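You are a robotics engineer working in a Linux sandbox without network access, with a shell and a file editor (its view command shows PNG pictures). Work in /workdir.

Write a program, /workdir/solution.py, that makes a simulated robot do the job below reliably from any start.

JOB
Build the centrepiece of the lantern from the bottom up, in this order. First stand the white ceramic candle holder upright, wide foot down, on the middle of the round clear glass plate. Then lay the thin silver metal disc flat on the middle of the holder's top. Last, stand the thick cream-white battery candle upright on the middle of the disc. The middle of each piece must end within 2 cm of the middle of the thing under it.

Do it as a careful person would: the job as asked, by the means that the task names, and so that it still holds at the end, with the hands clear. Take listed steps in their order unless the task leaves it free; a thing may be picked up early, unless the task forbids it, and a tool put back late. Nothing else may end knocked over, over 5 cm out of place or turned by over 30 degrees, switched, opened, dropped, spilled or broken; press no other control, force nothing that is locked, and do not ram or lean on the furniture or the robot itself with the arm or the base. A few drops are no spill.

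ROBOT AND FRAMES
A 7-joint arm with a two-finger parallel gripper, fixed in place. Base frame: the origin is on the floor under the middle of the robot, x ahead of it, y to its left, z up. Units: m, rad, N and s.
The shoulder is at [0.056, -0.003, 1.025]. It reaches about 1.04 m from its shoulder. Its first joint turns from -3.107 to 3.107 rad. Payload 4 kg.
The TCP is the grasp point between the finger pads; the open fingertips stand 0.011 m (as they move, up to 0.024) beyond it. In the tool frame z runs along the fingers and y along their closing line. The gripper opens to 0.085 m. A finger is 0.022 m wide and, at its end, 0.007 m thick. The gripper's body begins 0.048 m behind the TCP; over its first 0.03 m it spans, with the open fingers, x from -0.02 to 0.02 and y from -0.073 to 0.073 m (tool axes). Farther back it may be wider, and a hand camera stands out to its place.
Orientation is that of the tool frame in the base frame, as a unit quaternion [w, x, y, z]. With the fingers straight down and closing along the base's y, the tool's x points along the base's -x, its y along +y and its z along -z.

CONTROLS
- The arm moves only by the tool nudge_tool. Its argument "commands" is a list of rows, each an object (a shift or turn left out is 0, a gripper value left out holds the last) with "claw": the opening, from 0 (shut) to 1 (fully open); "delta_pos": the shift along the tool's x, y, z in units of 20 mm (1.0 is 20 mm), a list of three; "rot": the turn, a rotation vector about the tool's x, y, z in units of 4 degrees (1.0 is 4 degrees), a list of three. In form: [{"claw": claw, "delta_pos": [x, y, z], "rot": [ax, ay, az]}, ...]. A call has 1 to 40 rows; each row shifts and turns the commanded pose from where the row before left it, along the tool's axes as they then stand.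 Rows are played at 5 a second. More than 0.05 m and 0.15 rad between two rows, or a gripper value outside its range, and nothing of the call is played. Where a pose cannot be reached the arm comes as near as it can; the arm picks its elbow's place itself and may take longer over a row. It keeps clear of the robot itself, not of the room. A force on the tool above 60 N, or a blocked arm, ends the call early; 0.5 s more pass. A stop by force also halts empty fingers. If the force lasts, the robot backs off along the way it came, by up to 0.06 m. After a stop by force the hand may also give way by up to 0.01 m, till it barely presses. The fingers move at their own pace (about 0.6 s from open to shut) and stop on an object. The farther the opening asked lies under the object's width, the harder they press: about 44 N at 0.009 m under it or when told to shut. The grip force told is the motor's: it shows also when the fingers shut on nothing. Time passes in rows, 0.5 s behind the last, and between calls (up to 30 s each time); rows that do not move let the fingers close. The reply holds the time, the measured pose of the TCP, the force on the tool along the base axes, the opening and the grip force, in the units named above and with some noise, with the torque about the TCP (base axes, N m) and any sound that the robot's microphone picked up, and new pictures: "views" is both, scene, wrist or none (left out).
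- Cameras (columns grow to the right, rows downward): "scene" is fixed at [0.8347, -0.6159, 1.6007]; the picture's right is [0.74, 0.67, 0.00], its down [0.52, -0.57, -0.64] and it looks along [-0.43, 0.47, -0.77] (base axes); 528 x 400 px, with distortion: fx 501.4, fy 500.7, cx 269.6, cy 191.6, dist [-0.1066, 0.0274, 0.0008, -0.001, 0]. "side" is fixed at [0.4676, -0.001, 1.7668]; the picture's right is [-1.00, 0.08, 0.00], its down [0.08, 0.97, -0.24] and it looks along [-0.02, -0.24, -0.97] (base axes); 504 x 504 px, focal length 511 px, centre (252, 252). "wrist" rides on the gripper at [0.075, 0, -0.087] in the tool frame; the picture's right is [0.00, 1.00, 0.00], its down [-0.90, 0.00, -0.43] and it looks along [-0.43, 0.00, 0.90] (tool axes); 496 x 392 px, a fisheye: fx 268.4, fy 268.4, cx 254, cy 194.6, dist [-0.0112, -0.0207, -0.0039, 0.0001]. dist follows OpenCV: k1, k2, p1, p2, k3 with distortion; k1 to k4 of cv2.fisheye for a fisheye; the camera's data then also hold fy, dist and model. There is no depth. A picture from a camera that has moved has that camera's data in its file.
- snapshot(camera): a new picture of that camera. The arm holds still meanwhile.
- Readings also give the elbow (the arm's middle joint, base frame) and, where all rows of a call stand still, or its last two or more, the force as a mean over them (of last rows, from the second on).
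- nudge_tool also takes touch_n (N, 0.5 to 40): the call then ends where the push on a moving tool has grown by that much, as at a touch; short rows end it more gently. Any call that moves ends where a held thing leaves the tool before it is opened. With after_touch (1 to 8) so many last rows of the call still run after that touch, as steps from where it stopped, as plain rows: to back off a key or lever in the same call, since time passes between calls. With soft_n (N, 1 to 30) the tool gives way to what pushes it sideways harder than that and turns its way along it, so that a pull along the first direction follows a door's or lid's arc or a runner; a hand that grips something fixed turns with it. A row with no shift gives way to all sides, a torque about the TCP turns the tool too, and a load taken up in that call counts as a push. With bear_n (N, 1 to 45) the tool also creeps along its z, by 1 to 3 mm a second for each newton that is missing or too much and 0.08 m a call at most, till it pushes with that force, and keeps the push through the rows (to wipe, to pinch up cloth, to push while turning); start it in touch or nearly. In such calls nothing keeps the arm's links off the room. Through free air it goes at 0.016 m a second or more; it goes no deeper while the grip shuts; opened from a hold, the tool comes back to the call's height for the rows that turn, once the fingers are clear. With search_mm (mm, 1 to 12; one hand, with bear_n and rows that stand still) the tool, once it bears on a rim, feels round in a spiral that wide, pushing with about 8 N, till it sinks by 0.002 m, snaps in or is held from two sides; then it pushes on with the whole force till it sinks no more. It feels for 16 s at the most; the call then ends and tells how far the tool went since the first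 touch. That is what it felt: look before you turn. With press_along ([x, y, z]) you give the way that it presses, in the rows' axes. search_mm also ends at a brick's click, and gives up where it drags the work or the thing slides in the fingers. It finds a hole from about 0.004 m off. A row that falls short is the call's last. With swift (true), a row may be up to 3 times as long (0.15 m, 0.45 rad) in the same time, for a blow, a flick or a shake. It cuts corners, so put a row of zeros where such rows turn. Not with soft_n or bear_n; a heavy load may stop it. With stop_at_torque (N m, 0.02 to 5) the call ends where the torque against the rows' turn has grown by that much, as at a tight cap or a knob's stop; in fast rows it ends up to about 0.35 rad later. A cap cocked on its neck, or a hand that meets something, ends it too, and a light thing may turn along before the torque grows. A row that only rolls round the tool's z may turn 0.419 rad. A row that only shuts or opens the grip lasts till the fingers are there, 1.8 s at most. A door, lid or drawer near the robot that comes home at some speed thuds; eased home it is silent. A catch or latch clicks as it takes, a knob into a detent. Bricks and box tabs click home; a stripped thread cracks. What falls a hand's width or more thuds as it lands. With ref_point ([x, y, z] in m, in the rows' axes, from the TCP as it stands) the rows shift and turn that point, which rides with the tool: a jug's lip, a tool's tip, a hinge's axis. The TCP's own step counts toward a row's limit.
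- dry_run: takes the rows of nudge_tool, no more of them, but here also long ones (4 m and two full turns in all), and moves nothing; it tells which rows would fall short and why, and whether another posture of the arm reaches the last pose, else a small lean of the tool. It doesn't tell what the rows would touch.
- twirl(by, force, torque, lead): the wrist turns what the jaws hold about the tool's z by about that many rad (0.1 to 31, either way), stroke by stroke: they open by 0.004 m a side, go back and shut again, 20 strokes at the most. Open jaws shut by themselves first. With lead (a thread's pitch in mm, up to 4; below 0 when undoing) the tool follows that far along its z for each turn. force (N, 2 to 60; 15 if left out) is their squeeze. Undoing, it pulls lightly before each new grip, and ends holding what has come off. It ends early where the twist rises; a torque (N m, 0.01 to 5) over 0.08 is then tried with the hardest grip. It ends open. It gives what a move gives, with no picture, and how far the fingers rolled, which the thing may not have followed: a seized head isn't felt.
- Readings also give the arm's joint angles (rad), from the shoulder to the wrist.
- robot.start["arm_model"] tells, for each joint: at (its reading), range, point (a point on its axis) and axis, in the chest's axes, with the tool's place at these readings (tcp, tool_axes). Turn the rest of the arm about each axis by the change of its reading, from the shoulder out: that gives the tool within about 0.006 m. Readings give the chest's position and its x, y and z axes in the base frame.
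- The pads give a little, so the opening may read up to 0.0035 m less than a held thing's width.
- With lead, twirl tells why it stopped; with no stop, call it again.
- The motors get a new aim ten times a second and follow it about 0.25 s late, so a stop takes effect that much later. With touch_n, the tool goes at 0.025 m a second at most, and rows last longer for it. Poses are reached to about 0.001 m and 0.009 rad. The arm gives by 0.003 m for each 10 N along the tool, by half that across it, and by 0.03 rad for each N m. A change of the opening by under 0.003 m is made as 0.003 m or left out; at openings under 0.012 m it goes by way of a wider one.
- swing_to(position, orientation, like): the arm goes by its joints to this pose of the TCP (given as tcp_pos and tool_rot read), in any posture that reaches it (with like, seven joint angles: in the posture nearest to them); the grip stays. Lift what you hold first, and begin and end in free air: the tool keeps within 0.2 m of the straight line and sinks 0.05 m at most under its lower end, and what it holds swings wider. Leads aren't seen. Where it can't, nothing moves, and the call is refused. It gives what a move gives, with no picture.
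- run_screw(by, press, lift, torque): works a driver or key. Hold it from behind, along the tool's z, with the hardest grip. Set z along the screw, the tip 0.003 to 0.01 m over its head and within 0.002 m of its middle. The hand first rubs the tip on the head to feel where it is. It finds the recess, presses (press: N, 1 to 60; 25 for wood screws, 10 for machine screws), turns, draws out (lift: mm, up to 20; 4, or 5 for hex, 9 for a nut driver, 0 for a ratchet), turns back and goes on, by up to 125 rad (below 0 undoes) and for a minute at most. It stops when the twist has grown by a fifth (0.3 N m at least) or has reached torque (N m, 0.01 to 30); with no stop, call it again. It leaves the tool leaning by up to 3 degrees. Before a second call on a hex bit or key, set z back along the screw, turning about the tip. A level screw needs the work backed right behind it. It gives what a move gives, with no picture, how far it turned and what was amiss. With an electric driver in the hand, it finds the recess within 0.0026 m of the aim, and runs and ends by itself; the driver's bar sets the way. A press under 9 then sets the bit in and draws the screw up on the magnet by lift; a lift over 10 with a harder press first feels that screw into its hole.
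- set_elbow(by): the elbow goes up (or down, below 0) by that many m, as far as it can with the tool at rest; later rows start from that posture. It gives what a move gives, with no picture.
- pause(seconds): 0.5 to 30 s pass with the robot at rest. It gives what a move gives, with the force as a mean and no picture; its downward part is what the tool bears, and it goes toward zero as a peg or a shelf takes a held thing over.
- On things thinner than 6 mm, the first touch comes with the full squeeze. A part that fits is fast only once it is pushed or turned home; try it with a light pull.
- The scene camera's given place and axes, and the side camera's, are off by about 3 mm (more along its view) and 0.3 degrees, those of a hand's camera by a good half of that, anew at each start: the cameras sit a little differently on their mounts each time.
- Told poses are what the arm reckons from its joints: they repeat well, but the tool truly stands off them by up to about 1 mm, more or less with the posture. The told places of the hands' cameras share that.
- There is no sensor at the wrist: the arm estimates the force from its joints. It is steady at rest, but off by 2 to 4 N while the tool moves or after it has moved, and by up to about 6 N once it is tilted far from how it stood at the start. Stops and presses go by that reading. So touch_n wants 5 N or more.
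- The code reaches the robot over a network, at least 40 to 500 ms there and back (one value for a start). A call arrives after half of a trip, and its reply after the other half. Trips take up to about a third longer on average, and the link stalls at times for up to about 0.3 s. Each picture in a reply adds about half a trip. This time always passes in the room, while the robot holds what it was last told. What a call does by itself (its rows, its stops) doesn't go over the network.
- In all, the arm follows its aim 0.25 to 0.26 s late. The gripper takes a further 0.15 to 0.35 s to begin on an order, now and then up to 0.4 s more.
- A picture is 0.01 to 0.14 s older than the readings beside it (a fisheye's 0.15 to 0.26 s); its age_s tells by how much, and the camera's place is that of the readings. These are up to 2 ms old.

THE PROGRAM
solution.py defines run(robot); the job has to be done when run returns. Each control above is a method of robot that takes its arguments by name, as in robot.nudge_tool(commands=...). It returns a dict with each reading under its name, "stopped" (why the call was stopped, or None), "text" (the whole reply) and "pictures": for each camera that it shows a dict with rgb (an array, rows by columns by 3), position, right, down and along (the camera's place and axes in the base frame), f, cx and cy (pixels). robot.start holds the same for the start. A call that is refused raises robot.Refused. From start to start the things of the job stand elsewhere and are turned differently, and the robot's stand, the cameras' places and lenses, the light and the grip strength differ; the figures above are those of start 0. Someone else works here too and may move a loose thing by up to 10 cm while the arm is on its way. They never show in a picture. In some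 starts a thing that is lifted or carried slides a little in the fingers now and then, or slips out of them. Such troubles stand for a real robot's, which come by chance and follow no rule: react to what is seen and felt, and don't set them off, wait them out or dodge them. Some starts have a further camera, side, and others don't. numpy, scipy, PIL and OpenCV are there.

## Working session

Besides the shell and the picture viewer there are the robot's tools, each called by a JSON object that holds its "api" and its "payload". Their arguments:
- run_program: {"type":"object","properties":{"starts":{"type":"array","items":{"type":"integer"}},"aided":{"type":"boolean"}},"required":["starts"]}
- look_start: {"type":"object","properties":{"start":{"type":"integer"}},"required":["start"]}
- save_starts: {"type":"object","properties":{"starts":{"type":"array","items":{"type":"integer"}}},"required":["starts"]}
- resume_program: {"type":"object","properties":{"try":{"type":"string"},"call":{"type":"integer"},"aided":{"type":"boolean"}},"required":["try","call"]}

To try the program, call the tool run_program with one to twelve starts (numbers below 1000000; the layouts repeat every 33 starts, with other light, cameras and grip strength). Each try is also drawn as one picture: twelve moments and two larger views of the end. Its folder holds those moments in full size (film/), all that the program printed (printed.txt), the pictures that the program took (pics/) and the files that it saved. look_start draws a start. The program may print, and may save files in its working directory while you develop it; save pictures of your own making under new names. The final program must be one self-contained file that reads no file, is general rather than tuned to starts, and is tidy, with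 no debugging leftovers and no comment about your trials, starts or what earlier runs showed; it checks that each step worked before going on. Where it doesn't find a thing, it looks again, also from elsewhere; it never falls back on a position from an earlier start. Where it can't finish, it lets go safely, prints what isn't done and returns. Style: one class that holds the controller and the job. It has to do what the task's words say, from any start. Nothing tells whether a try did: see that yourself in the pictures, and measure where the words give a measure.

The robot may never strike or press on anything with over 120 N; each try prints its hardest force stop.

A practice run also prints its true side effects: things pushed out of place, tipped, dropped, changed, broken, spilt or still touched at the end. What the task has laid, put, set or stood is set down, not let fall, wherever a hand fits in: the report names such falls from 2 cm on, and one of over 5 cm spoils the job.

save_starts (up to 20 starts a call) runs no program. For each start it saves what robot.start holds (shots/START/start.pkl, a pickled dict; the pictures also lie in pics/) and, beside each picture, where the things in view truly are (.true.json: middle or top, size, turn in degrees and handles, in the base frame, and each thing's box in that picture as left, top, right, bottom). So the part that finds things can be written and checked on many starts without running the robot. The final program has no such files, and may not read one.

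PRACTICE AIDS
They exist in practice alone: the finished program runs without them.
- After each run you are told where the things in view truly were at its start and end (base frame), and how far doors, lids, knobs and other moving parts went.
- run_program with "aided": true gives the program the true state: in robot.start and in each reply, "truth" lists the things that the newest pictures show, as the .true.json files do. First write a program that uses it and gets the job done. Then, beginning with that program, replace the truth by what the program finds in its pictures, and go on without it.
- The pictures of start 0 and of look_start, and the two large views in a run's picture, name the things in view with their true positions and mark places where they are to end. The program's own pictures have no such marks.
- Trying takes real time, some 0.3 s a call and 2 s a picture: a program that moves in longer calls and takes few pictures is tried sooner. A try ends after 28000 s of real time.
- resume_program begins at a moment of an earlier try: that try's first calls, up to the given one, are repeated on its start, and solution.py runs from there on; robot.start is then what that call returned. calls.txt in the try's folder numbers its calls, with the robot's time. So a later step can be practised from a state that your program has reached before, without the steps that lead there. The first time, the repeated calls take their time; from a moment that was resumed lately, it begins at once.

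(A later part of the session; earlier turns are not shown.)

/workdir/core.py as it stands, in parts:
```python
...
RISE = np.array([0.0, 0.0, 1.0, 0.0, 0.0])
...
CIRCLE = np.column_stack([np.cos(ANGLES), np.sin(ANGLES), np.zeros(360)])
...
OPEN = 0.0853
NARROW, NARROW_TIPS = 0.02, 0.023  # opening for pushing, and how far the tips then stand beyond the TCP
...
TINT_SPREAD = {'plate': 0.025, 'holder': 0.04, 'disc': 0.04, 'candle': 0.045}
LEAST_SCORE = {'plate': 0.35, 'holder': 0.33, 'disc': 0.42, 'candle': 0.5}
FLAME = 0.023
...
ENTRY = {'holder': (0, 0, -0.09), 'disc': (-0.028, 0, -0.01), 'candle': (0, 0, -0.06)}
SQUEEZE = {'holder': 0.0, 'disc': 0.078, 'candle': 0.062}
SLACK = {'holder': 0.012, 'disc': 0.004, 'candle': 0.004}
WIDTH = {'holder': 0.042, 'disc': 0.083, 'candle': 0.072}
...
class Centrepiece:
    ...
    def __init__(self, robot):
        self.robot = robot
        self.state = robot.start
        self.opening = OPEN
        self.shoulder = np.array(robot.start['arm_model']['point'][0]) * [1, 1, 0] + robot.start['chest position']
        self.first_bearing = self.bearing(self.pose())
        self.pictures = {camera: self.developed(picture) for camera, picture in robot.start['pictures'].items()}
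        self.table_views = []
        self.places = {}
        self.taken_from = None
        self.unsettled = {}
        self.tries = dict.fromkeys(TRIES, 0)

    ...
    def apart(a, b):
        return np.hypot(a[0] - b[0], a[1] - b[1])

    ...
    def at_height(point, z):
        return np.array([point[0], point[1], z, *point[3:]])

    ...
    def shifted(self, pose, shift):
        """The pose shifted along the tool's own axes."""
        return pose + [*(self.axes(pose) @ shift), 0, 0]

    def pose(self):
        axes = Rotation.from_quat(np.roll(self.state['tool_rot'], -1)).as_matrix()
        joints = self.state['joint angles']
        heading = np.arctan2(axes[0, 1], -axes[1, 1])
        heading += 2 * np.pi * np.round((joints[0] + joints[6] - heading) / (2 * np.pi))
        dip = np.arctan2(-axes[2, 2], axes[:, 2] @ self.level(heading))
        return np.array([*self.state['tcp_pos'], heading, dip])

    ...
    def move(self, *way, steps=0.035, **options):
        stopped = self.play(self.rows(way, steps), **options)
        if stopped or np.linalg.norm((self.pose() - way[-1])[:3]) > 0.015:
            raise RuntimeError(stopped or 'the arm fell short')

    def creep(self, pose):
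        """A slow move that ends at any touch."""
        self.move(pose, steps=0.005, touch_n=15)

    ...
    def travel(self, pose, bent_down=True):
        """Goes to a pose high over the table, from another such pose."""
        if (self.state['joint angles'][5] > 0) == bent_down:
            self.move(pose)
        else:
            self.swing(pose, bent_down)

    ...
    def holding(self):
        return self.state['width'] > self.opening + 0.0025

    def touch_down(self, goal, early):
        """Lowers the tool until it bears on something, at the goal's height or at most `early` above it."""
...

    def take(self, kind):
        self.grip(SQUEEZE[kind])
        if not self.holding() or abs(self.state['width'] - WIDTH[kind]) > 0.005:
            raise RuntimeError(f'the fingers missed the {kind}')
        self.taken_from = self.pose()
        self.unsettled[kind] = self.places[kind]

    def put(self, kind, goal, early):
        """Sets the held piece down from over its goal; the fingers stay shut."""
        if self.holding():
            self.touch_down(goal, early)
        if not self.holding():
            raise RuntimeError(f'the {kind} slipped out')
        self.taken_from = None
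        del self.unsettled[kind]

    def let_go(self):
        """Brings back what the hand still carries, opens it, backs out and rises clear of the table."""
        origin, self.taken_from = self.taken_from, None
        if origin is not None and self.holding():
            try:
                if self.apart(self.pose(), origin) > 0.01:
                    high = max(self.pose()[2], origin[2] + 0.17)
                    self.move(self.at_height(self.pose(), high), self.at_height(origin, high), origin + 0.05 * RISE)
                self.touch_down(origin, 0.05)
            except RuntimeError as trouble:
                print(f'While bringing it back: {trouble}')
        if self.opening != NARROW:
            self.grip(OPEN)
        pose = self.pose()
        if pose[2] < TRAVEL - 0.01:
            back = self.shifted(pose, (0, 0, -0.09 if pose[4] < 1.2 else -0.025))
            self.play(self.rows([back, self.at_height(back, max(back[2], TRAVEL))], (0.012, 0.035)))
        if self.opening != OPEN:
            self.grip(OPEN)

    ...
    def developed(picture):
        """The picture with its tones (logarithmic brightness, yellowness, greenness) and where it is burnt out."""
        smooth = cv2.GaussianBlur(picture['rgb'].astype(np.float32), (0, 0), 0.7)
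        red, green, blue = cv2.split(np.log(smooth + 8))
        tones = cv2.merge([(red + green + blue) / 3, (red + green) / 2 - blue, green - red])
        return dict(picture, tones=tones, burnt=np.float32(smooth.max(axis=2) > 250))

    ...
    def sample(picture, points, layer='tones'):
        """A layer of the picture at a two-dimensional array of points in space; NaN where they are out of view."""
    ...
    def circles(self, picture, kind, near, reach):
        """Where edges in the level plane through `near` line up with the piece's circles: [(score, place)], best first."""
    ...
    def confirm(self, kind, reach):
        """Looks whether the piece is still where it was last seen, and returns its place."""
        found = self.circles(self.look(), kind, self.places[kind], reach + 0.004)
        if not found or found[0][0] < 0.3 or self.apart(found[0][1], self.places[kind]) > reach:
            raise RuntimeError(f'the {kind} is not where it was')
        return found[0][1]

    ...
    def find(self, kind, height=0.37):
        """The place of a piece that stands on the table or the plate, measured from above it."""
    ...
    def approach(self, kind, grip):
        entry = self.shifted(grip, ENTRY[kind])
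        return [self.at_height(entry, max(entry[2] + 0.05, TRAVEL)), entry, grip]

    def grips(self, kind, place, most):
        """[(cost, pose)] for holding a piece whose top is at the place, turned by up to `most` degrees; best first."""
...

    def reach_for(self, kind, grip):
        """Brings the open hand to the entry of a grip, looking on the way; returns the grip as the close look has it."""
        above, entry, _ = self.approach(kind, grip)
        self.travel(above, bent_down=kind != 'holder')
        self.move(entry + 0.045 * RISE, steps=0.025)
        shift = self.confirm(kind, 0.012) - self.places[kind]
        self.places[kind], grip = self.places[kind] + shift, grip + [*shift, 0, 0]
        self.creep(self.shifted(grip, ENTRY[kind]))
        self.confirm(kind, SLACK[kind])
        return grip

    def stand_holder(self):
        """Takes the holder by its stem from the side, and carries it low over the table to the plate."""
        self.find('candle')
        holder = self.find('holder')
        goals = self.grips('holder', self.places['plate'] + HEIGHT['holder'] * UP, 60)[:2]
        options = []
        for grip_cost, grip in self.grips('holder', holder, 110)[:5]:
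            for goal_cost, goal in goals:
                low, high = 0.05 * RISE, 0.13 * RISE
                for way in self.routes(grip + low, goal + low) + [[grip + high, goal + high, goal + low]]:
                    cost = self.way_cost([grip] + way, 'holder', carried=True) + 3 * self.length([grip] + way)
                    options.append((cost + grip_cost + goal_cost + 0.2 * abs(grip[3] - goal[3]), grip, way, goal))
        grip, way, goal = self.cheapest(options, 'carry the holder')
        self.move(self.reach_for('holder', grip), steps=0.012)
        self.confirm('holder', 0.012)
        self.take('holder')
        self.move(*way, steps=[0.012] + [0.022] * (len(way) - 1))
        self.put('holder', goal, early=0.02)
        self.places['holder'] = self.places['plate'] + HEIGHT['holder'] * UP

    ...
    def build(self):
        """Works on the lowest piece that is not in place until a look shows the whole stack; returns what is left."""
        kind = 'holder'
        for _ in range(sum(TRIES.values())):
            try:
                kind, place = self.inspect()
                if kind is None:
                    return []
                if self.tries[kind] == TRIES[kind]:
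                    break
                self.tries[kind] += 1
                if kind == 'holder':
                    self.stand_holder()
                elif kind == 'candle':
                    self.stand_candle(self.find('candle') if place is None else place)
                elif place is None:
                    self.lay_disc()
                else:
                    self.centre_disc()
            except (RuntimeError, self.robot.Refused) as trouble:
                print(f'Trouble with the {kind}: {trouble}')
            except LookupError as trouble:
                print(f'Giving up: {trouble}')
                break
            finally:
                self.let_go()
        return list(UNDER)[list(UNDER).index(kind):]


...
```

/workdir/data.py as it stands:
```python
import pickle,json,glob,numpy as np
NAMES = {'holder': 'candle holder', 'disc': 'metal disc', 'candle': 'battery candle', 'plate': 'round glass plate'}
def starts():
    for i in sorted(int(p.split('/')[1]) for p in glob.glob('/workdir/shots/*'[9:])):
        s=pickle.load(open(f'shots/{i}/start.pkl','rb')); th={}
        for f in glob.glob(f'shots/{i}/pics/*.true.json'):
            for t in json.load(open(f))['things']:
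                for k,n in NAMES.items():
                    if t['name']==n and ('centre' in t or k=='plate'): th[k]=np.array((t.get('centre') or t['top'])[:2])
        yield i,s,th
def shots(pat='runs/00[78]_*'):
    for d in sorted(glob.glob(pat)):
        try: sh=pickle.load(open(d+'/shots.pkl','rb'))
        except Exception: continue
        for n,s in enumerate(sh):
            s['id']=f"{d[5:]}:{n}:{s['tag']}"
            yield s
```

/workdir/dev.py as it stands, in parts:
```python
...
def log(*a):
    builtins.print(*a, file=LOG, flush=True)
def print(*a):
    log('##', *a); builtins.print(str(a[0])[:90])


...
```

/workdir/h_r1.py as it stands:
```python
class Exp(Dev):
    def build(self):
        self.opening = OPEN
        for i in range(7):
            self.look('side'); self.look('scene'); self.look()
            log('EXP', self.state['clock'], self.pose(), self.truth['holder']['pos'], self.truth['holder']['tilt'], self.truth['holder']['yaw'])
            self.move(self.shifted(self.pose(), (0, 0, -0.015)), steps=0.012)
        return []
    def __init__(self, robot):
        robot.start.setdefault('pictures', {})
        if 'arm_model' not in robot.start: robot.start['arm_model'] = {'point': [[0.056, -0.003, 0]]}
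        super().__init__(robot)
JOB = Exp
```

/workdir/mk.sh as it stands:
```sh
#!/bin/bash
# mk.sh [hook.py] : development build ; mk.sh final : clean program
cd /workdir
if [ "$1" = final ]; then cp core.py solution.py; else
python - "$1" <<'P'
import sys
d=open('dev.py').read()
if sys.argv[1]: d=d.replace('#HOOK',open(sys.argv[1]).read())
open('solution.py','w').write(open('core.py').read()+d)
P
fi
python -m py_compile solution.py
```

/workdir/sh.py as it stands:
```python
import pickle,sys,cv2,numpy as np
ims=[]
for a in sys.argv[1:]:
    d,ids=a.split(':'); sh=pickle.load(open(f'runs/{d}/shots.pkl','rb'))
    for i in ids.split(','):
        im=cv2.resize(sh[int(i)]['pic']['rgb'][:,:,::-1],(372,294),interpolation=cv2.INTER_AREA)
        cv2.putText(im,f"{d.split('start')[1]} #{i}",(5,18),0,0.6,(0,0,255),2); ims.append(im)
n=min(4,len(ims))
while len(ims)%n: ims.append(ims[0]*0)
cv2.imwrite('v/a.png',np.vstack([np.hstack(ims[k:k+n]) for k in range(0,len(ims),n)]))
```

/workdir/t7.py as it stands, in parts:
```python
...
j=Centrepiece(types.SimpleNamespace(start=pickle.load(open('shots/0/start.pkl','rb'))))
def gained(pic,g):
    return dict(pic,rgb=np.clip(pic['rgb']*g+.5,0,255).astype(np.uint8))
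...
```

View /workdir/v/a.png

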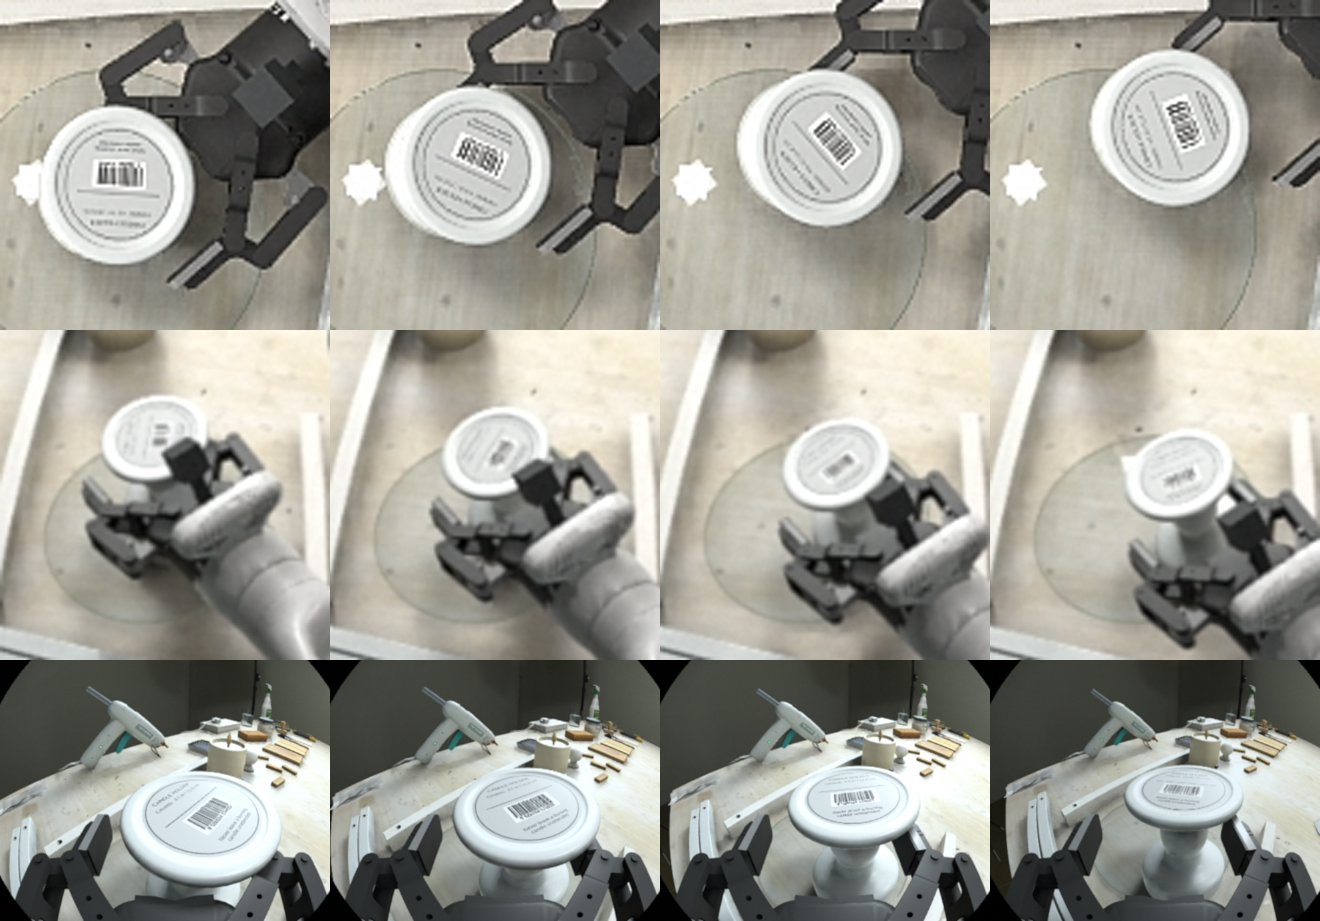

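```bash
cd /workdir; python - <<'P'
s=open('core.py').read()
def rep(a,b):
    global s
    assert s.count(a)==1,(s.count(a),a)
    s=s.replace(a,b)
rep("{'plate': 0.35,","{'plate': 0.3,")
a=s.index('    def take('); b=s.index("        if self.opening != NARROW:")
s=s[:a]+'''    def take(self, kind):
        self.grip(SQUEEZE[kind])
        if not self.holding() or abs(self.state['width'] - WIDTH[kind]) > 0.005:
            raise RuntimeError(f'the fingers missed the {kind}')
        self.carried = kind, self.pose()
        self.unsettled[kind] = self.places[kind]

    def put(self, kind, goal, early):
        """Sets the held piece down from over its goal."""
        if self.holding():
            self.touch_down(goal, early)
        if not self.holding():
            raise RuntimeError(f'the {kind} slipped out')
        self.carried = None
        del self.unsettled[kind]
        if kind == 'holder':  # if it has slid, its dish rests on the fingers and would go along with them
            self.grip(WIDTH[kind] + 0.008)
            self.move(self.at_height(self.pose(), goal[2] - 0.004), steps=0.004)

    def let_go(self):
        """Brings back what the hand still carries, opens it, backs out and rises clear of the table."""
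        if self.carried and self.holding():
            kind, origin = self.carried
            try:
                if self.apart(self.pose(), origin) > 0.01:
                    high = max(self.pose()[2], origin[2] + 0.17)
                    self.move(self.at_height(self.pose(), high), self.at_height(origin, high), origin + 0.05 * RISE)
                self.put(kind, origin, early=0.05)
            except RuntimeError as trouble:
                print(f'While bringing the {kind} back: {trouble}')
        self.carried = None
'''+s[b:]
rep("        self.taken_from = None\n        self.unsettled = {}\n","        self.carried = None  # the piece in the hand, and the pose where it was taken\n        self.unsettled = {}  # where those pieces were taken that have not been set down since\n")
a=s.index('    def reach_for('); b=s.index("        goals = self.grips('holder'")
s=s[:a]+'''    def corrected(self, kind, grip):
        """The grip, shifted to where a new look shows the piece."""
        shift = self.confirm(kind, 0.012) - self.places[kind]
        self.places[kind] = self.places[kind] + shift
        return grip + [*shift, 0, 0]

    def reach_for(self, kind, grip):
        """Brings the open hand to the entry of a grip, looking on the way; returns the grip as these looks have it."""
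        above, entry, _ = self.approach(kind, grip)
        self.travel(above, bent_down=kind != 'holder')
        self.move(entry + 0.045 * RISE, steps=0.025)
        if kind == 'holder':  # seen too flatly from here to measure it
            self.confirm(kind, SLACK[kind])
        else:
            grip = self.corrected(kind, grip)
        self.creep(self.shifted(grip, ENTRY[kind]))
        self.confirm(kind, SLACK[kind])
        return grip

    def stand_holder(self, holder):
        """Takes the holder by its stem from the side, and carries it low over the table to the plate."""
'''+s[b:]
rep('''        self.move(self.reach_for('holder', grip), steps=0.012)
        self.confirm('holder', 0.012)
        self.take('holder')
''','''        self.move(self.shifted(self.reach_for('holder', grip), (0, 0, -0.01)), steps=0.012)
        self.move(self.corrected('holder', grip), steps=0.006)
        self.take('holder')
''')
rep("SLACK = {'holder': 0.012,","SLACK = {'holder': 0.015,")
rep('''                    self.stand_holder()
''','''                    self.find('candle')
                    self.stand_holder(self.find('holder') if place is None else place)
''')
open('core.py','w').write(s)
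P
./mk.sh; python - <<'P'
import pickle,glob,numpy as np
# how far is the candle / holder / plate from the shoulder across layouts
from data import *
import collections
D=collections.defaultdict(list)
for i,s,th in starts():
    if i>32: continue
    sh=np.array(s['arm_model']['point'][0][:2])+np.array(s['chest position'][:2])
    for k in th: D[k].append(np.linalg.norm(th[k]-sh))
    D['c-p'].append(np.linalg.norm(th['candle']-th['plate']))
for k,v in D.items(): print(k,np.round(np.percentile(v,[0,10,25,50,75,90,100]),2))
P
```

```text
holder [0.38 0.47 0.51 0.6  0.65 0.68 0.72]
plate [0.54 0.55 0.59 0.61 0.66 0.66 0.67]
disc [0.38 0.48 0.51 0.61 0.66 0.69 0.75]
candle [0.6  0.64 0.68 0.72 0.77 0.8  0.8 ]
c-p [0.22 0.23 0.23 0.24 0.25 0.25 0.25]
```

```bash
cd /workdir; cat > h_drop.py <<'P'
class Exp(Dev):
    drops = [0.11, 0.06, 'slat', 0.085, 0.027]
    def move(self, *way, **o):
        if self.carried and self.carried[0] == 'disc' and len(way) > 2 and self.drops:
            d = self.drops.pop(0); h = self.places['holder']
            out = (way[-2] - way[-1]) * [1, 1, 0, 0, 0]; out /= np.linalg.norm(out)
            if d == 'slat':
                s = [t for t in self.robot.snapshot(camera='side')['truth'] if t['name'] == 'wooden slat']
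                p = min((np.array(t['centre']) for t in s), key=lambda p: np.linalg.norm(p[:2]))
                p = p + 0.035 * (h - p) / self.apart(h, p)
                end = np.array([*p[:2], *way[-1][2:]])
            else:
                end = way[-1] + d * out
            super().move(*way[:-1], end, **o)
            self.grip(OPEN); print(f'DROP {d}')
            raise RuntimeError('dropped')
        return super().move(*way, **o)
    def stand_candle(self, c):
        raise LookupError('end of test')
JOB = Exp
P
./mk.sh h_drop.py
```

```text
(no output)
```

{"api": "run_program", "payload": {"starts": [17,19,20], "aided": true}}

```text
start 17: the program ran to its end; ended at 561 s after 308 calls; force stops 0; side effects: metal disc tipped; metal disc was dropped, not set down; metal disc doesn't lie flat; picture: runs/018_start17/film.png
truly, at the start (base frame, m): candle holder middle [0.169, -0.663, 0.818], turned -171.0 degrees; round glass plate top [0.475, -0.517, 0.764], turned -45.0 degrees; metal disc middle [0.141, -0.504, 0.762], turned -68.0 degrees; battery candle middle [0.327, -0.689, 0.811], turned -156.0 degrees; metal disc top [0.141, -0.504, 0.763], turned -68.0 degrees
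truly, at the end (base frame, m): candle holder middle [0.48, -0.519, 0.822], turned -151.0 degrees; round glass plate top [0.478, -0.52, 0.764], turned -43.0 degrees; metal disc middle [0.397, -0.401, 0.781], turned -111.0 degrees; battery candle middle [0.327, -0.689, 0.811], turned -156.0 degrees; metal disc top [0.396, -0.401, 0.78], turned -111.0 degrees; round glass plate middle [0.478, -0.52, 0.762], turned -43.0 degrees; wooden slat middle [0.397, -0.371, 0.773], turned 52.0 degrees; wooden slat middle [0.601, -0.438, 0.773], turned -50.0 degrees; wooden slat middle [0.607, -0.413, 0.773], turned -50.0 degrees; wooden slat middle [0.521, -0.669, 0.773], turned 51.0 degrees; adhesive tube cap middle [0.342, -0.275, 0.779], turned -54.0 degrees; craft adhesive tube middle [0.393, -0.238, 0.771], turned -54.0 degrees; loaded glue stick middle [0.638, -0.822, 0.918], slid to 0.0 (shut 0.0, open 0.134); hot glue gun middle [0.603, -0.842, 0.792], turned 29.0 degrees; small wooden block middle [0.248, -0.749, 0.765], turned 35.0 degrees
truly, parts that move: loaded glue stick slides from 0 (shut) to 134 (open) mm: 0 at the start, 0 to 0 on the way, 0 at the end; glue gun trigger turns from 0 (shut) to 20 (open) degrees: -0 at the start, -0 to -0 on the way, -0 at the end; battery candle button slides from 0 (shut) to 3 (open) mm: -0 at the start, -0 to -0 on the way, -0 at the end
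DROP 0.11
Trouble with the disc: dropped
drag
DROP 0.06
Trouble with the disc: dropped
drag
DROP slat
Trouble with the disc: dropped
Trouble with the disc: the disc is not where it was
Trouble with the disc: the fingers missed the disc
Trouble with the disc: the fingers missed the disc
Trouble with the disc: the fingers missed the disc
Trouble with the disc: the fingers missed the disc
Trouble with the disc: the fingers missed the disc
Trouble with the disc: the disc is not where it was
Trouble with the disc: the fingers missed the disc
Trouble with the disc: the fingers missed the disc
Trouble with the disc: the fingers missed the disc
Trouble with the disc: the fingers missed the disc
left ['disc', 'candle'] t 560

start 19: the program ran to its end; ended at 320 s after 200 calls; force stops 0; side effects: metal disc tipped; metal disc was dropped, not set down; picture: runs/018_start19/film.png
truly, at the start (base frame, m): candle holder middle [0.075, -0.676, 0.818], turned 80.0 degrees; round glass plate top [0.475, -0.446, 0.764], turned -45.0 degrees; metal disc middle [0.191, -0.469, 0.762], turned -45.0 degrees; battery candle middle [0.287, -0.583, 0.811], turned 173.0 degrees; metal disc top [0.191, -0.469, 0.763], turned -45.0 degrees
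truly, at the end (base frame, m): candle holder middle [0.487, -0.44, 0.822], turned 107.0 degrees; round glass plate top [0.484, -0.44, 0.764], turned -40.0 degrees; metal disc middle [0.44, -0.513, 0.766], turned 167.0 degrees; battery candle middle [0.287, -0.583, 0.811], turned 173.0 degrees; metal disc top [0.44, -0.513, 0.764], turned 167.0 degrees; round glass plate middle [0.484, -0.44, 0.762], turned -40.0 degrees; wooden slat middle [0.401, -0.303, 0.773], turned 55.0 degrees; wooden slat middle [0.601, -0.368, 0.773], turned -50.0 degrees; wooden slat middle [0.607, -0.342, 0.773], turned -50.0 degrees; wooden slat middle [0.521, -0.598, 0.773], turned 51.0 degrees; adhesive tube cap middle [0.342, -0.205, 0.779], turned -54.0 degrees; craft adhesive tube middle [0.393, -0.168, 0.771], turned -54.0 degrees; loaded glue stick middle [0.638, -0.751, 0.918], slid to 0.0 (shut 0.0, open 0.134); hot glue gun middle [0.603, -0.771, 0.792], turned 29.0 degrees
truly, parts that move: loaded glue stick slides from 0 (shut) to 134 (open) mm: 0 at the start, 0 to 0 on the way, 0 at the end; glue gun trigger turns from 0 (shut) to 20 (open) degrees: -0 at the start, -0 to -0 on the way, -0 at the end; battery candle button slides from 0 (shut) to 3 (open) mm: -0 at the start, -0 to -0 on the way, -0 at the end; glue gun stand turns from 0 (shut) to 120 (open) degrees: -0 at the start, -0 to -0 on the way, -0 at the end
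Trouble with the disc: stopped in row 8: the held thing left the tool; the commanded pose 
DROP 0.06
Trouble with the disc: dropped
drag
Trouble with the disc: stopped in row 8: the held thing left the tool; the commanded pose 
DROP 0.085
Trouble with the disc: dropped
drag
Trouble with the disc: there is no clear way to reach the disc
drag
Trouble with the disc: there is no clear way to reach the disc
drag
Trouble with the disc: there is no clear way to reach the disc
drag
Trouble with the disc: there is no clear way to reach the disc
drag
Trouble with the disc: there is no clear way to reach the disc
drag
Trouble with the disc: there is no clear way to reach the disc
drag
Trouble with the disc: there is no clear way to reach the disc
drag
Trouble with the disc: there is no clear way to reach the disc
drag
Trouble with the disc: there is no clear way to reach the disc
drag
Trouble with the disc: there is no clear way to reach the disc
drag
Trouble with the disc: there is no clear way to reach the disc
left ['disc', 'candle'] t 320

start 20: the program ran to its end; ended at 483 s after 290 calls; force stops 0; side effects: metal disc tipped; metal disc was dropped, not set down; metal disc doesn't lie flat; picture: runs/018_start20/film.png
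truly, at the start (base frame, m): candle holder middle [0.454, -0.322, 0.818], turned 16.0 degrees; round glass plate top [0.601, -0.08, 0.764], turned 0.0 degrees; metal disc middle [0.47, -0.502, 0.762], turned -153.0 degrees; battery candle middle [0.7, -0.31, 0.811], turned 0.0 degrees; metal disc top [0.47, -0.502, 0.763], turned -153.0 degrees; wooden slat middle [0.45, -0.031, 0.773], turned 101.0 degrees; adhesive tube cap middle [0.337, -0.003, 0.779], turned -9.0 degrees; round glass plate middle [0.601, -0.08, 0.762], turned 0.0 degrees; craft adhesive tube middle [0.346, 0.059, 0.771], turned -9.0 degrees; wooden slat middle [0.635, 0.065, 0.773], turned -5.0 degrees; wooden slat middle [0.621, 0.087, 0.773], turned -5.0 degrees; wooden slat middle [0.741, -0.155, 0.773], turned 96.0 degrees
truly, at the end (base frame, m): candle holder middle [0.607, -0.078, 0.822], turned 48.0 degrees; metal disc middle [0.447, -0.051, 0.78], turned 106.0 degrees; battery candle middle [0.7, -0.31, 0.811], turned 0.0 degrees; metal disc top [0.446, -0.052, 0.778], turned 106.0 degrees; round glass plate middle [0.605, -0.076, 0.762], turned 2.0 degrees; wooden slat middle [0.635, 0.065, 0.773], turned -5.0 degrees; wooden slat middle [0.422, -0.036, 0.773], turned 100.0 degrees; wooden slat middle [0.621, 0.087, 0.773], turned -5.0 degrees; wooden slat middle [0.741, -0.155, 0.773], turned 96.0 degrees; adhesive tube cap middle [0.337, -0.003, 0.779], turned -9.0 degrees; craft adhesive tube middle [0.346, 0.059, 0.771], turned -9.0 degrees; loaded glue stick middle [0.933, -0.18, 0.918], slid to 0.0 (shut 0.0, open 0.134); hot glue gun middle [0.921, -0.219, 0.792], turned 74.0 degrees
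truly, parts that move: loaded glue stick slides from 0 (shut) to 134 (open) mm: 0 at the start, 0 to 0 on the way, 0 at the end; battery candle button slides from 0 (shut) to 3 (open) mm: -0 at the start, -0 to -0 on the way, -0 at the end; glue gun trigger turns from 0 (shut) to 20 (open) degrees: -0 at the start, -0 to -0 on the way, -0 at the end; glue gun stand turns from 0 (shut) to 120 (open) degrees: -0 at the start, -0 to -0 on the way, -0 at the end
DROP 0.11
Trouble with the disc: dropped
drag
Trouble with the disc: something is in the way under the hand
DROP 0.06
Trouble with the disc: dropped
DROP slat
Trouble with the disc: dropped
drag
Trouble with the disc: the arm fell short
Trouble with the disc: the fingers missed the disc
Trouble with the disc: the disc is not where it was
Trouble with the disc: the fingers missed the disc
Trouble with the disc: the disc is not where it was
Trouble with the disc: the disc is not where it was
Trouble with the disc: the fingers missed the disc
Trouble with the disc: the fingers missed the disc
Trouble with the disc: the disc is not where it was
Trouble with the disc: the disc is not where it was
Trouble with the disc: the disc is not where it was
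left ['disc', 'candle'] t 483
```

```bash
cd /workdir; for d in 018_start17 018_start19 018_start20; do echo == $d; python - $d <<'P'
import sys,re
L=open(f'runs/{sys.argv[1]}/log.txt').read().split('\n'); last=''; n=0
for l in L:
    if ' look #' in l: last=l.split()[1]
    if l.startswith('INSPECT'):
        nums=re.findall(r'\(array\(\[([^\]]*)\]\), (\d+)\)',l); n+=1
        if n<12: print(last,' | '.join(' '.join(a.replace(',','').split())+' t'+t for a,t in (nums[1],nums[3])))
    elif l.startswith('##') and n<11: print('      ',l[:70])
P
done
```

```text
== 018_start17
#0 0.141 -0.504 0.762 t0 | 0.475 -0.517 0.762 t0
#6 0.141 -0.504 0.762 t0 | 0.475 -0.517 0.762 t0
       ## DROP 0.11
       ## Trouble with the disc: dropped
#12 0.363 -0.538 0.765 t4 | 0.475 -0.517 0.762 t0
       ## drag
#20 0.339 -0.564 0.762 t0 | 0.475 -0.517 0.762 t0
       ## DROP 0.06
       ## Trouble with the disc: dropped
#26 0.355 -0.541 0.764 t177 | 0.478 -0.517 0.762 t0
       ## drag
#31 0.222 -0.577 0.762 t180 | 0.478 -0.517 0.762 t0
       ## DROP slat
       ## Trouble with the disc: dropped
#37 0.409 -0.397 0.778 t156 | 0.478 -0.517 0.762 t0
       ## Trouble with the disc: the disc is not where it was
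#45 0.409 -0.397 0.778 t156 | 0.478 -0.517 0.762 t0
       ## Trouble with the disc: the fingers missed the disc
#51 0.407 -0.396 0.78 t154 | 0.478 -0.52 0.762 t0
       ## Trouble with the disc: the fingers missed the disc
#57 0.404 -0.395 0.781 t152 | 0.478 -0.52 0.762 t0
       ## Trouble with the disc: the fingers missed the disc
#63 0.402 -0.394 0.782 t151 | 0.478 -0.52 0.762 t0
== 018_start19
#0 0.191 -0.469 0.762 t0 | 0.475 -0.446 0.762 t0
#6 0.191 -0.469 0.762 t0 | 0.475 -0.446 0.762 t0
       ## Trouble with the disc: stopped in row 8: the held thing left the to
#12 0.265 -0.396 0.762 t0 | 0.475 -0.446 0.762 t0
       ## DROP 0.06
       ## Trouble with the disc: dropped
#19 0.372 -0.436 0.765 t175 | 0.475 -0.446 0.762 t0
       ## drag
#24 0.41 -0.572 0.762 t180 | 0.475 -0.446 0.762 t0
       ## Trouble with the disc: stopped in row 8: the held thing left the to
#30 0.4 -0.569 0.762 t180 | 0.484 -0.44 0.762 t0
       ## DROP 0.085
       ## Trouble with the disc: dropped
#36 0.44 -0.513 0.766 t180 | 0.484 -0.44 0.762 t0
       ## drag
       ## Trouble with the disc: there is no clear way to reach the disc
#40 0.44 -0.513 0.766 t180 | 0.484 -0.44 0.762 t0
       ## drag
       ## Trouble with the disc: there is no clear way to reach the disc
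#43 0.44 -0.513 0.766 t180 | 0.484 -0.44 0.762 t0
       ## drag
       ## Trouble with the disc: there is no clear way to reach the disc
#46 0.44 -0.513 0.766 t180 | 0.484 -0.44 0.762 t0
       ## drag
       ## Trouble with the disc: there is no clear way to reach the disc
#49 0.44 -0.513 0.766 t180 | 0.484 -0.44 0.762 t0
== 018_start20
#0 0.47 -0.502 0.762 t0 | 0.601 -0.08 0.762 t0
#6 0.47 -0.502 0.762 t0 | 0.601 -0.08 0.762 t0
       ## DROP 0.11
       ## Trouble with the disc: dropped
#12 0.567 -0.187 0.765 t4 | 0.601 -0.08 0.762 t0
       ## drag
#20 0.566 -0.223 0.762 t0 | 0.601 -0.08 0.762 t0
       ## Trouble with the disc: something is in the way under the hand
#25 0.566 -0.223 0.762 t0 | 0.601 -0.08 0.762 t0
       ## DROP 0.06
       ## Trouble with the disc: dropped
#31 0.547 -0.214 0.762 t180 | 0.602 -0.079 0.762 t0
       ## DROP slat
       ## Trouble with the disc: dropped
#37 0.484 -0.04 0.779 t161 | 0.605 -0.076 0.762 t0
       ## drag
       ## Trouble with the disc: the arm fell short
#50 0.448 -0.046 0.777 t158 | 0.605 -0.076 0.762 t0
       ## Trouble with the disc: the fingers missed the disc
#57 0.447 -0.048 0.779 t155 | 0.605 -0.076 0.762 t0
       ## Trouble with the disc: the disc is not where it was
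#61 0.447 -0.048 0.779 t155 | 0.605 -0.076 0.762 t0
       ## Trouble with the disc: the fingers missed the disc
#67 0.445 -0.049 0.78 t154 | 0.605 -0.076 0.762 t0
```

```bash
cd /workdir; python sh.py 018_start17:12,26,37,39 018_start19:19,36,38,32 018_start20:12,20,37,50
```

```text
(no output)
```

View /workdir/v/a.png

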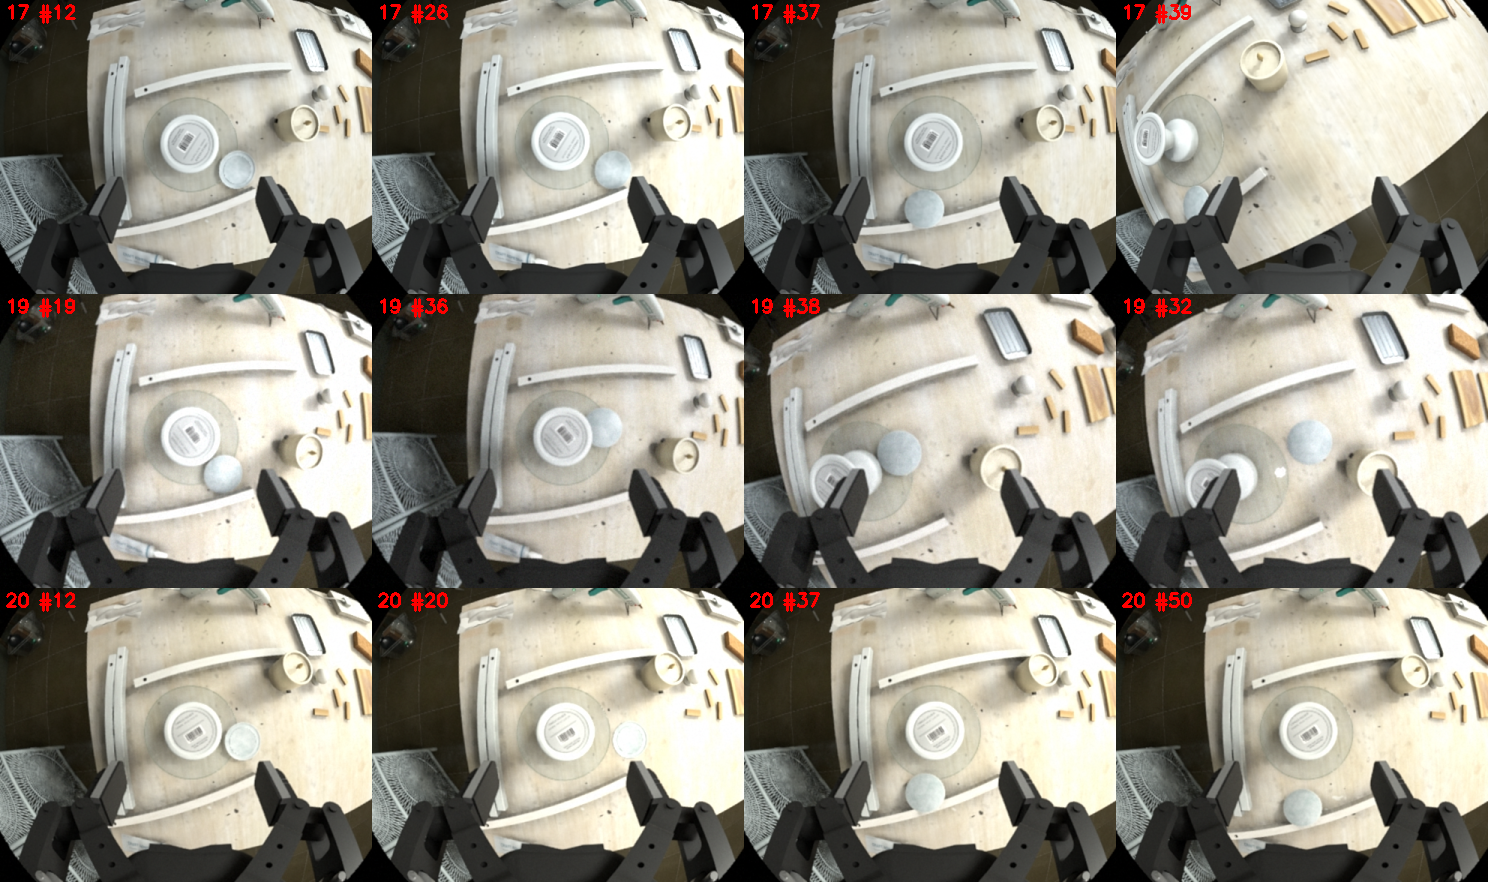

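```bash
cd /workdir; for d in runs/012_* runs/013_* runs/016_* runs/018_start19; do python - $d <<'P'
import sys,re
out=[]
for l in open(sys.argv[1]+'/log.txt'):
    if 'touch above' in l:
        a=l.split(); z=float(re.findall(r'[-\d.]+',l)[3]); k={.848:'H',.832:'H',.893:'D',.89:'D',.937:'C',.938:'C'}.get(round(z,3))
        if k: out.append(k+a[2])
    if l.startswith('## Trouble') and ('left the tool' in l or 'slipped' in l): out.append(l.split()[4][0].upper()+'!'+(re.findall(r'row (\d+)',l) or [''])[0])
print(sys.argv[1][5:],' '.join(out))
P
done
```

```text
012_start1 H0.6 D2.3 C!6
012_start5 H0.5 D2.3
012_start8 H0.8 D2.5
013_start10 
013_start11 H-0.4 D!13 D2.6 C1.7
013_start12 H28.7
013_start13 H0.8 D2.5 C6.5
013_start14 H30.0 H-0.3 D!11 D!7 D1.9 C2.0
013_start15 H0.9 D2.9 C2.2
013_start16 H0.2 D2.7 C2.0
013_start18 H-0.7 D2.2 C2.2
016_start1 H10.1 H-3.6 D!14 D!9 D!8 D2.3 C6.4
016_start10 H0.3 D!12 D!12 C8.4
016_start12 H7.1 D!12 D!17 C0.8
016_start17 H0.0 D2.4 C2.6
016_start19 H0.2 D2.3 C2.0
016_start20 H0.5 D2.4 C1.9
018_start19 H4.2 D!8 D!8
```

```bash
cd /workdir; sed -e "s/drops = .*/drops = [0.06]/" -e '/def stand_candle/,+1d' h_drop.py > h_flip.py; ./mk.sh h_flip.py
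```

```text
(no output)
```

{"api": "run_program", "payload": {"starts": [20], "aided": true}}

```text
start 20: the program ran to its end; ended at 181 s after 102 calls; force stops 0; side effects: metal disc tipped; picture: runs/019_start20/film.png
truly, at the start (base frame, m): candle holder middle [0.454, -0.322, 0.818], turned 16.0 degrees; round glass plate top [0.601, -0.08, 0.764], turned 0.0 degrees; metal disc middle [0.47, -0.502, 0.762], turned -153.0 degrees; battery candle middle [0.7, -0.31, 0.811], turned 0.0 degrees; metal disc top [0.47, -0.502, 0.763], turned -153.0 degrees; wooden slat middle [0.45, -0.031, 0.773], turned 101.0 degrees; adhesive tube cap middle [0.337, -0.003, 0.779], turned -9.0 degrees; round glass plate middle [0.601, -0.08, 0.762], turned 0.0 degrees; craft adhesive tube middle [0.346, 0.059, 0.771], turned -9.0 degrees; wooden slat middle [0.635, 0.065, 0.773], turned -5.0 degrees; wooden slat middle [0.621, 0.087, 0.773], turned -5.0 degrees; wooden slat middle [0.741, -0.155, 0.773], turned 96.0 degrees
truly, at the end (base frame, m): candle holder middle [0.603, -0.082, 0.822], turned 47.0 degrees; metal disc middle [0.604, -0.077, 0.882], turned 114.0 degrees; battery candle middle [0.603, -0.083, 0.935], turned -13.0 degrees; metal disc top [0.604, -0.077, 0.88], turned 114.0 degrees; round glass plate middle [0.601, -0.08, 0.762], turned 0.0 degrees; wooden slat middle [0.45, -0.031, 0.773], turned 101.0 degrees; wooden slat middle [0.635, 0.065, 0.773], turned -5.0 degrees; wooden slat middle [0.621, 0.087, 0.773], turned -5.0 degrees; wooden slat middle [0.741, -0.155, 0.773], turned 96.0 degrees; adhesive tube cap middle [0.337, -0.003, 0.779], turned -9.0 degrees; craft adhesive tube middle [0.346, 0.059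, 0.771], turned -9.0 degrees; loaded glue stick middle [0.933, -0.18, 0.918], slid to 0.0 (shut 0.0, open 0.134); hot glue gun middle [0.921, -0.219, 0.792], turned 74.0 degrees
truly, parts that move: loaded glue stick slides from 0 (shut) to 134 (open) mm: 0 at the start, 0 to 0 on the way, 0 at the end; battery candle button slides from 0 (shut) to 3 (open) mm: -0 at the start, -0 to -0 on the way, -0 at the end; glue gun trigger turns from 0 (shut) to 20 (open) degrees: -0 at the start, -0 to -0 on the way, -0 at the end; glue gun stand turns from 0 (shut) to 120 (open) degrees: -0 at the start, -0 to -0 on the way, -0 at the end
DROP 0.06
Trouble with the disc: dropped
drag
left [] t 181
```

```bash
cd /workdir; cat > t10.py <<'P'
import sys,types,pickle,glob
from t7 import *
import core
out={}; ims={}
rs=np.arange(.026,.046,.001)
for d in sorted(glob.glob('runs/01[3689]_*')):
    sh=pickle.load(open(d+'/shots.pkl','rb'))
    for n,s in enumerate(sh):
        t=s['truth'].get('disc')
        if s['cam']!='wrist' or not t or t['pos'][2]>.77 or 10<t['tilt']<170: continue
        pic=j.developed(s['pic']); dist=np.linalg.norm(t['pos']-pic['position'])
        if j.apart(t['pos'],pic['position'])>.09: continue
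        f=j.circles(pic,'disc',j.at_height(t['pos'],.763),.012)
        if not f or f[0][0]<.5: continue
        pol=j.sample(pic,f[0][1]+rs[:,None,None]*CIRCLE[::3])[...,0]
        key=(t['tilt']>90,'far' if dist>.25 else 'mid' if dist>.135 else 'near')
        out.setdefault(key,[]).append((np.nanmedian(np.abs(np.diff(pol,axis=0)),axis=1),f'{d[5:]}:{n}'))
        if len(ims.setdefault(key,{}))<4 and d not in ims[key]:
            line=np.linspace(-.055,.055,180); g=np.dstack([*np.meshgrid(line,line),np.zeros((180,180))])
            ims[key][d]=j.sample(dict(pic,r=np.float32(s['pic']['rgb'][:,:,::-1])),f[0][1]+g,'r')
print(np.round(rs[:-1]*1000+.5).astype(int))
for k,v in sorted(out.items()):
    a=np.array([x for x,_ in v])*1000
    print(k,len(v)); print('  min',a.min(0).round().astype(int)); print('  max',a.max(0).round().astype(int))
cv2.imwrite('v/a.png',np.vstack([np.hstack(sum([(list(ims[(f,w)].values())+[np.zeros((180,180,3))]*4)[:4] for w in ('far','near')],[])) for f in (False,True)]))
P
python t10.py 2>&1 | grep -v -i warn
```

```text
[26 28 28 30 31 32 32 34 34 36 37 38 39 40 41 42 43 44 45]
(False, 'far') 41
  min [1 1 3 4 2 1 1 1 1 2 1 2 3 5 7 6 4 2 2]
  max [10 15 27 41 32 32 25 32 35 28 18 30 33 44 62 66 30 20 12]
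(False, 'mid') 32
  min [ 3  4  5 14 12  6 11 13 14 14  9  7 14 25 25 13 12 11  9]
  max [  8  11  35  75  69  30  25  34  35  34  33  44  91  83 133 163  70  27  23]
(False, 'near') 55
  min [ 4  4  5 11 12  7 11 12 15 13 15  9 11 17 19 17 12 10  8]
  max [ 17  21  32 105  77  34  32  42  40  45  46  65  64 110 197 158  93  76  43]
(True, 'far') 33
  min [ 1  1  1  1  1  1  1  2  2  3  2  2  3  5  8 11  8  3  3]
  max [ 5  6  6  7  7  7  8  8  9  9  9  9 14 25 37 50 43 32 15]
(True, 'mid') 8
  min [ 5  4  3  4  4  4  4  4  5  5  4  5  7 11 28 10 14 13  8]
  max [  7   8   8   9   9   8   8   8  10  10  13  12  20  25  58 122 108  40  26]
(True, 'near') 10
  min [ 5  6  5  5  5  6  6  6  7  8  9 10 10 19 22 24 15 13  8]
  max [ 15  13  13  13  13  14  13  13  14  18  23  40  55  45 126 124  41  43  29]
```

View /workdir/v/a.png

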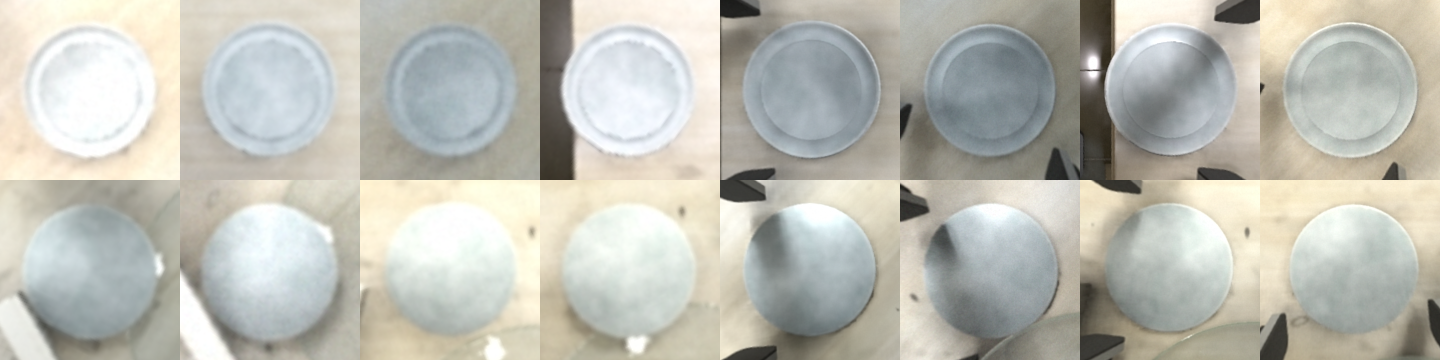

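```bash
cd /workdir; cat > t11.py <<'P'
import sys,types,pickle,glob
from t7 import *
out={}
def face(pic,place):
    b=j.sample(pic,place+np.linspace(.018,.034,17)[:,None,None]*CIRCLE[::3])[...,0]
    steps=np.nanmedian(np.abs(np.diff(b,axis=0)),axis=1)
    return steps[9:].max()/(np.median(steps[:8])+.001)
for d in sorted(glob.glob('runs/01[3689]_*')):
    sh=pickle.load(open(d+'/shots.pkl','rb'))
    for n,s in enumerate(sh):
        t=s['truth'].get('disc')
        if s['cam']!='wrist' or not t or t['pos'][2]>.77 or 10<t['tilt']<170: continue
        im=s['pic']['rgb']; med=np.median(im[100:230,150:350].max(2))
        for g in (1,max(1,262/med)):
            pic=j.developed(gained(s['pic'],g)); dist=np.linalg.norm(t['pos']-pic['position'])
            if j.apart(t['pos'],pic['position'])>.09: continue
            f=j.circles(pic,'disc',j.at_height(t['pos'],.763),.012)
            if not f or f[0][0]<.5: continue
            key=(t['tilt']>90,'far' if dist>.25 else 'mid' if dist>.135 else 'near',g>1)
            out.setdefault(key,[]).append(face(pic,f[0][1]))
for k,v in sorted(out.items()): print(k,len(v),np.percentile(v,[0,10,50,90,100]))
P
python t11.py 2>&1 | grep -v -i warn
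```

```text
(False, 'far', False) 41 [2.19 4.27 6.18 8.44 8.98]
(False, 'far', np.True_) 41 [ 0.22  2.65  5.46  7.66 11.54]
(False, 'mid', False) 32 [ 3.81  4.73  7.35 11.85 12.93]
(False, 'mid', np.True_) 32 [ 3.17  3.47  5.01  8.67 17.82]
(False, 'near', False) 55 [ 2.93  3.05  5.23 10.56 14.14]
(False, 'near', np.True_) 53 [ 0.82  3.01  4.85 10.74 24.93]
(True, 'far', False) 33 [0.72 0.78 0.91 1.05 1.25]
(True, 'far', np.True_) 21 [0.36 0.47 0.74 1.1  3.24]
(True, 'mid', False) 8 [0.67 0.69 1.03 1.26 1.3 ]
(True, 'mid', np.True_) 8 [0.   0.37 0.68 1.87 2.57]
(True, 'near', False) 10 [0.78 0.87 1.06 1.38 1.51]
(True, 'near', np.True_) 8 [0.52 0.69 1.29 3.38 6.44]
```

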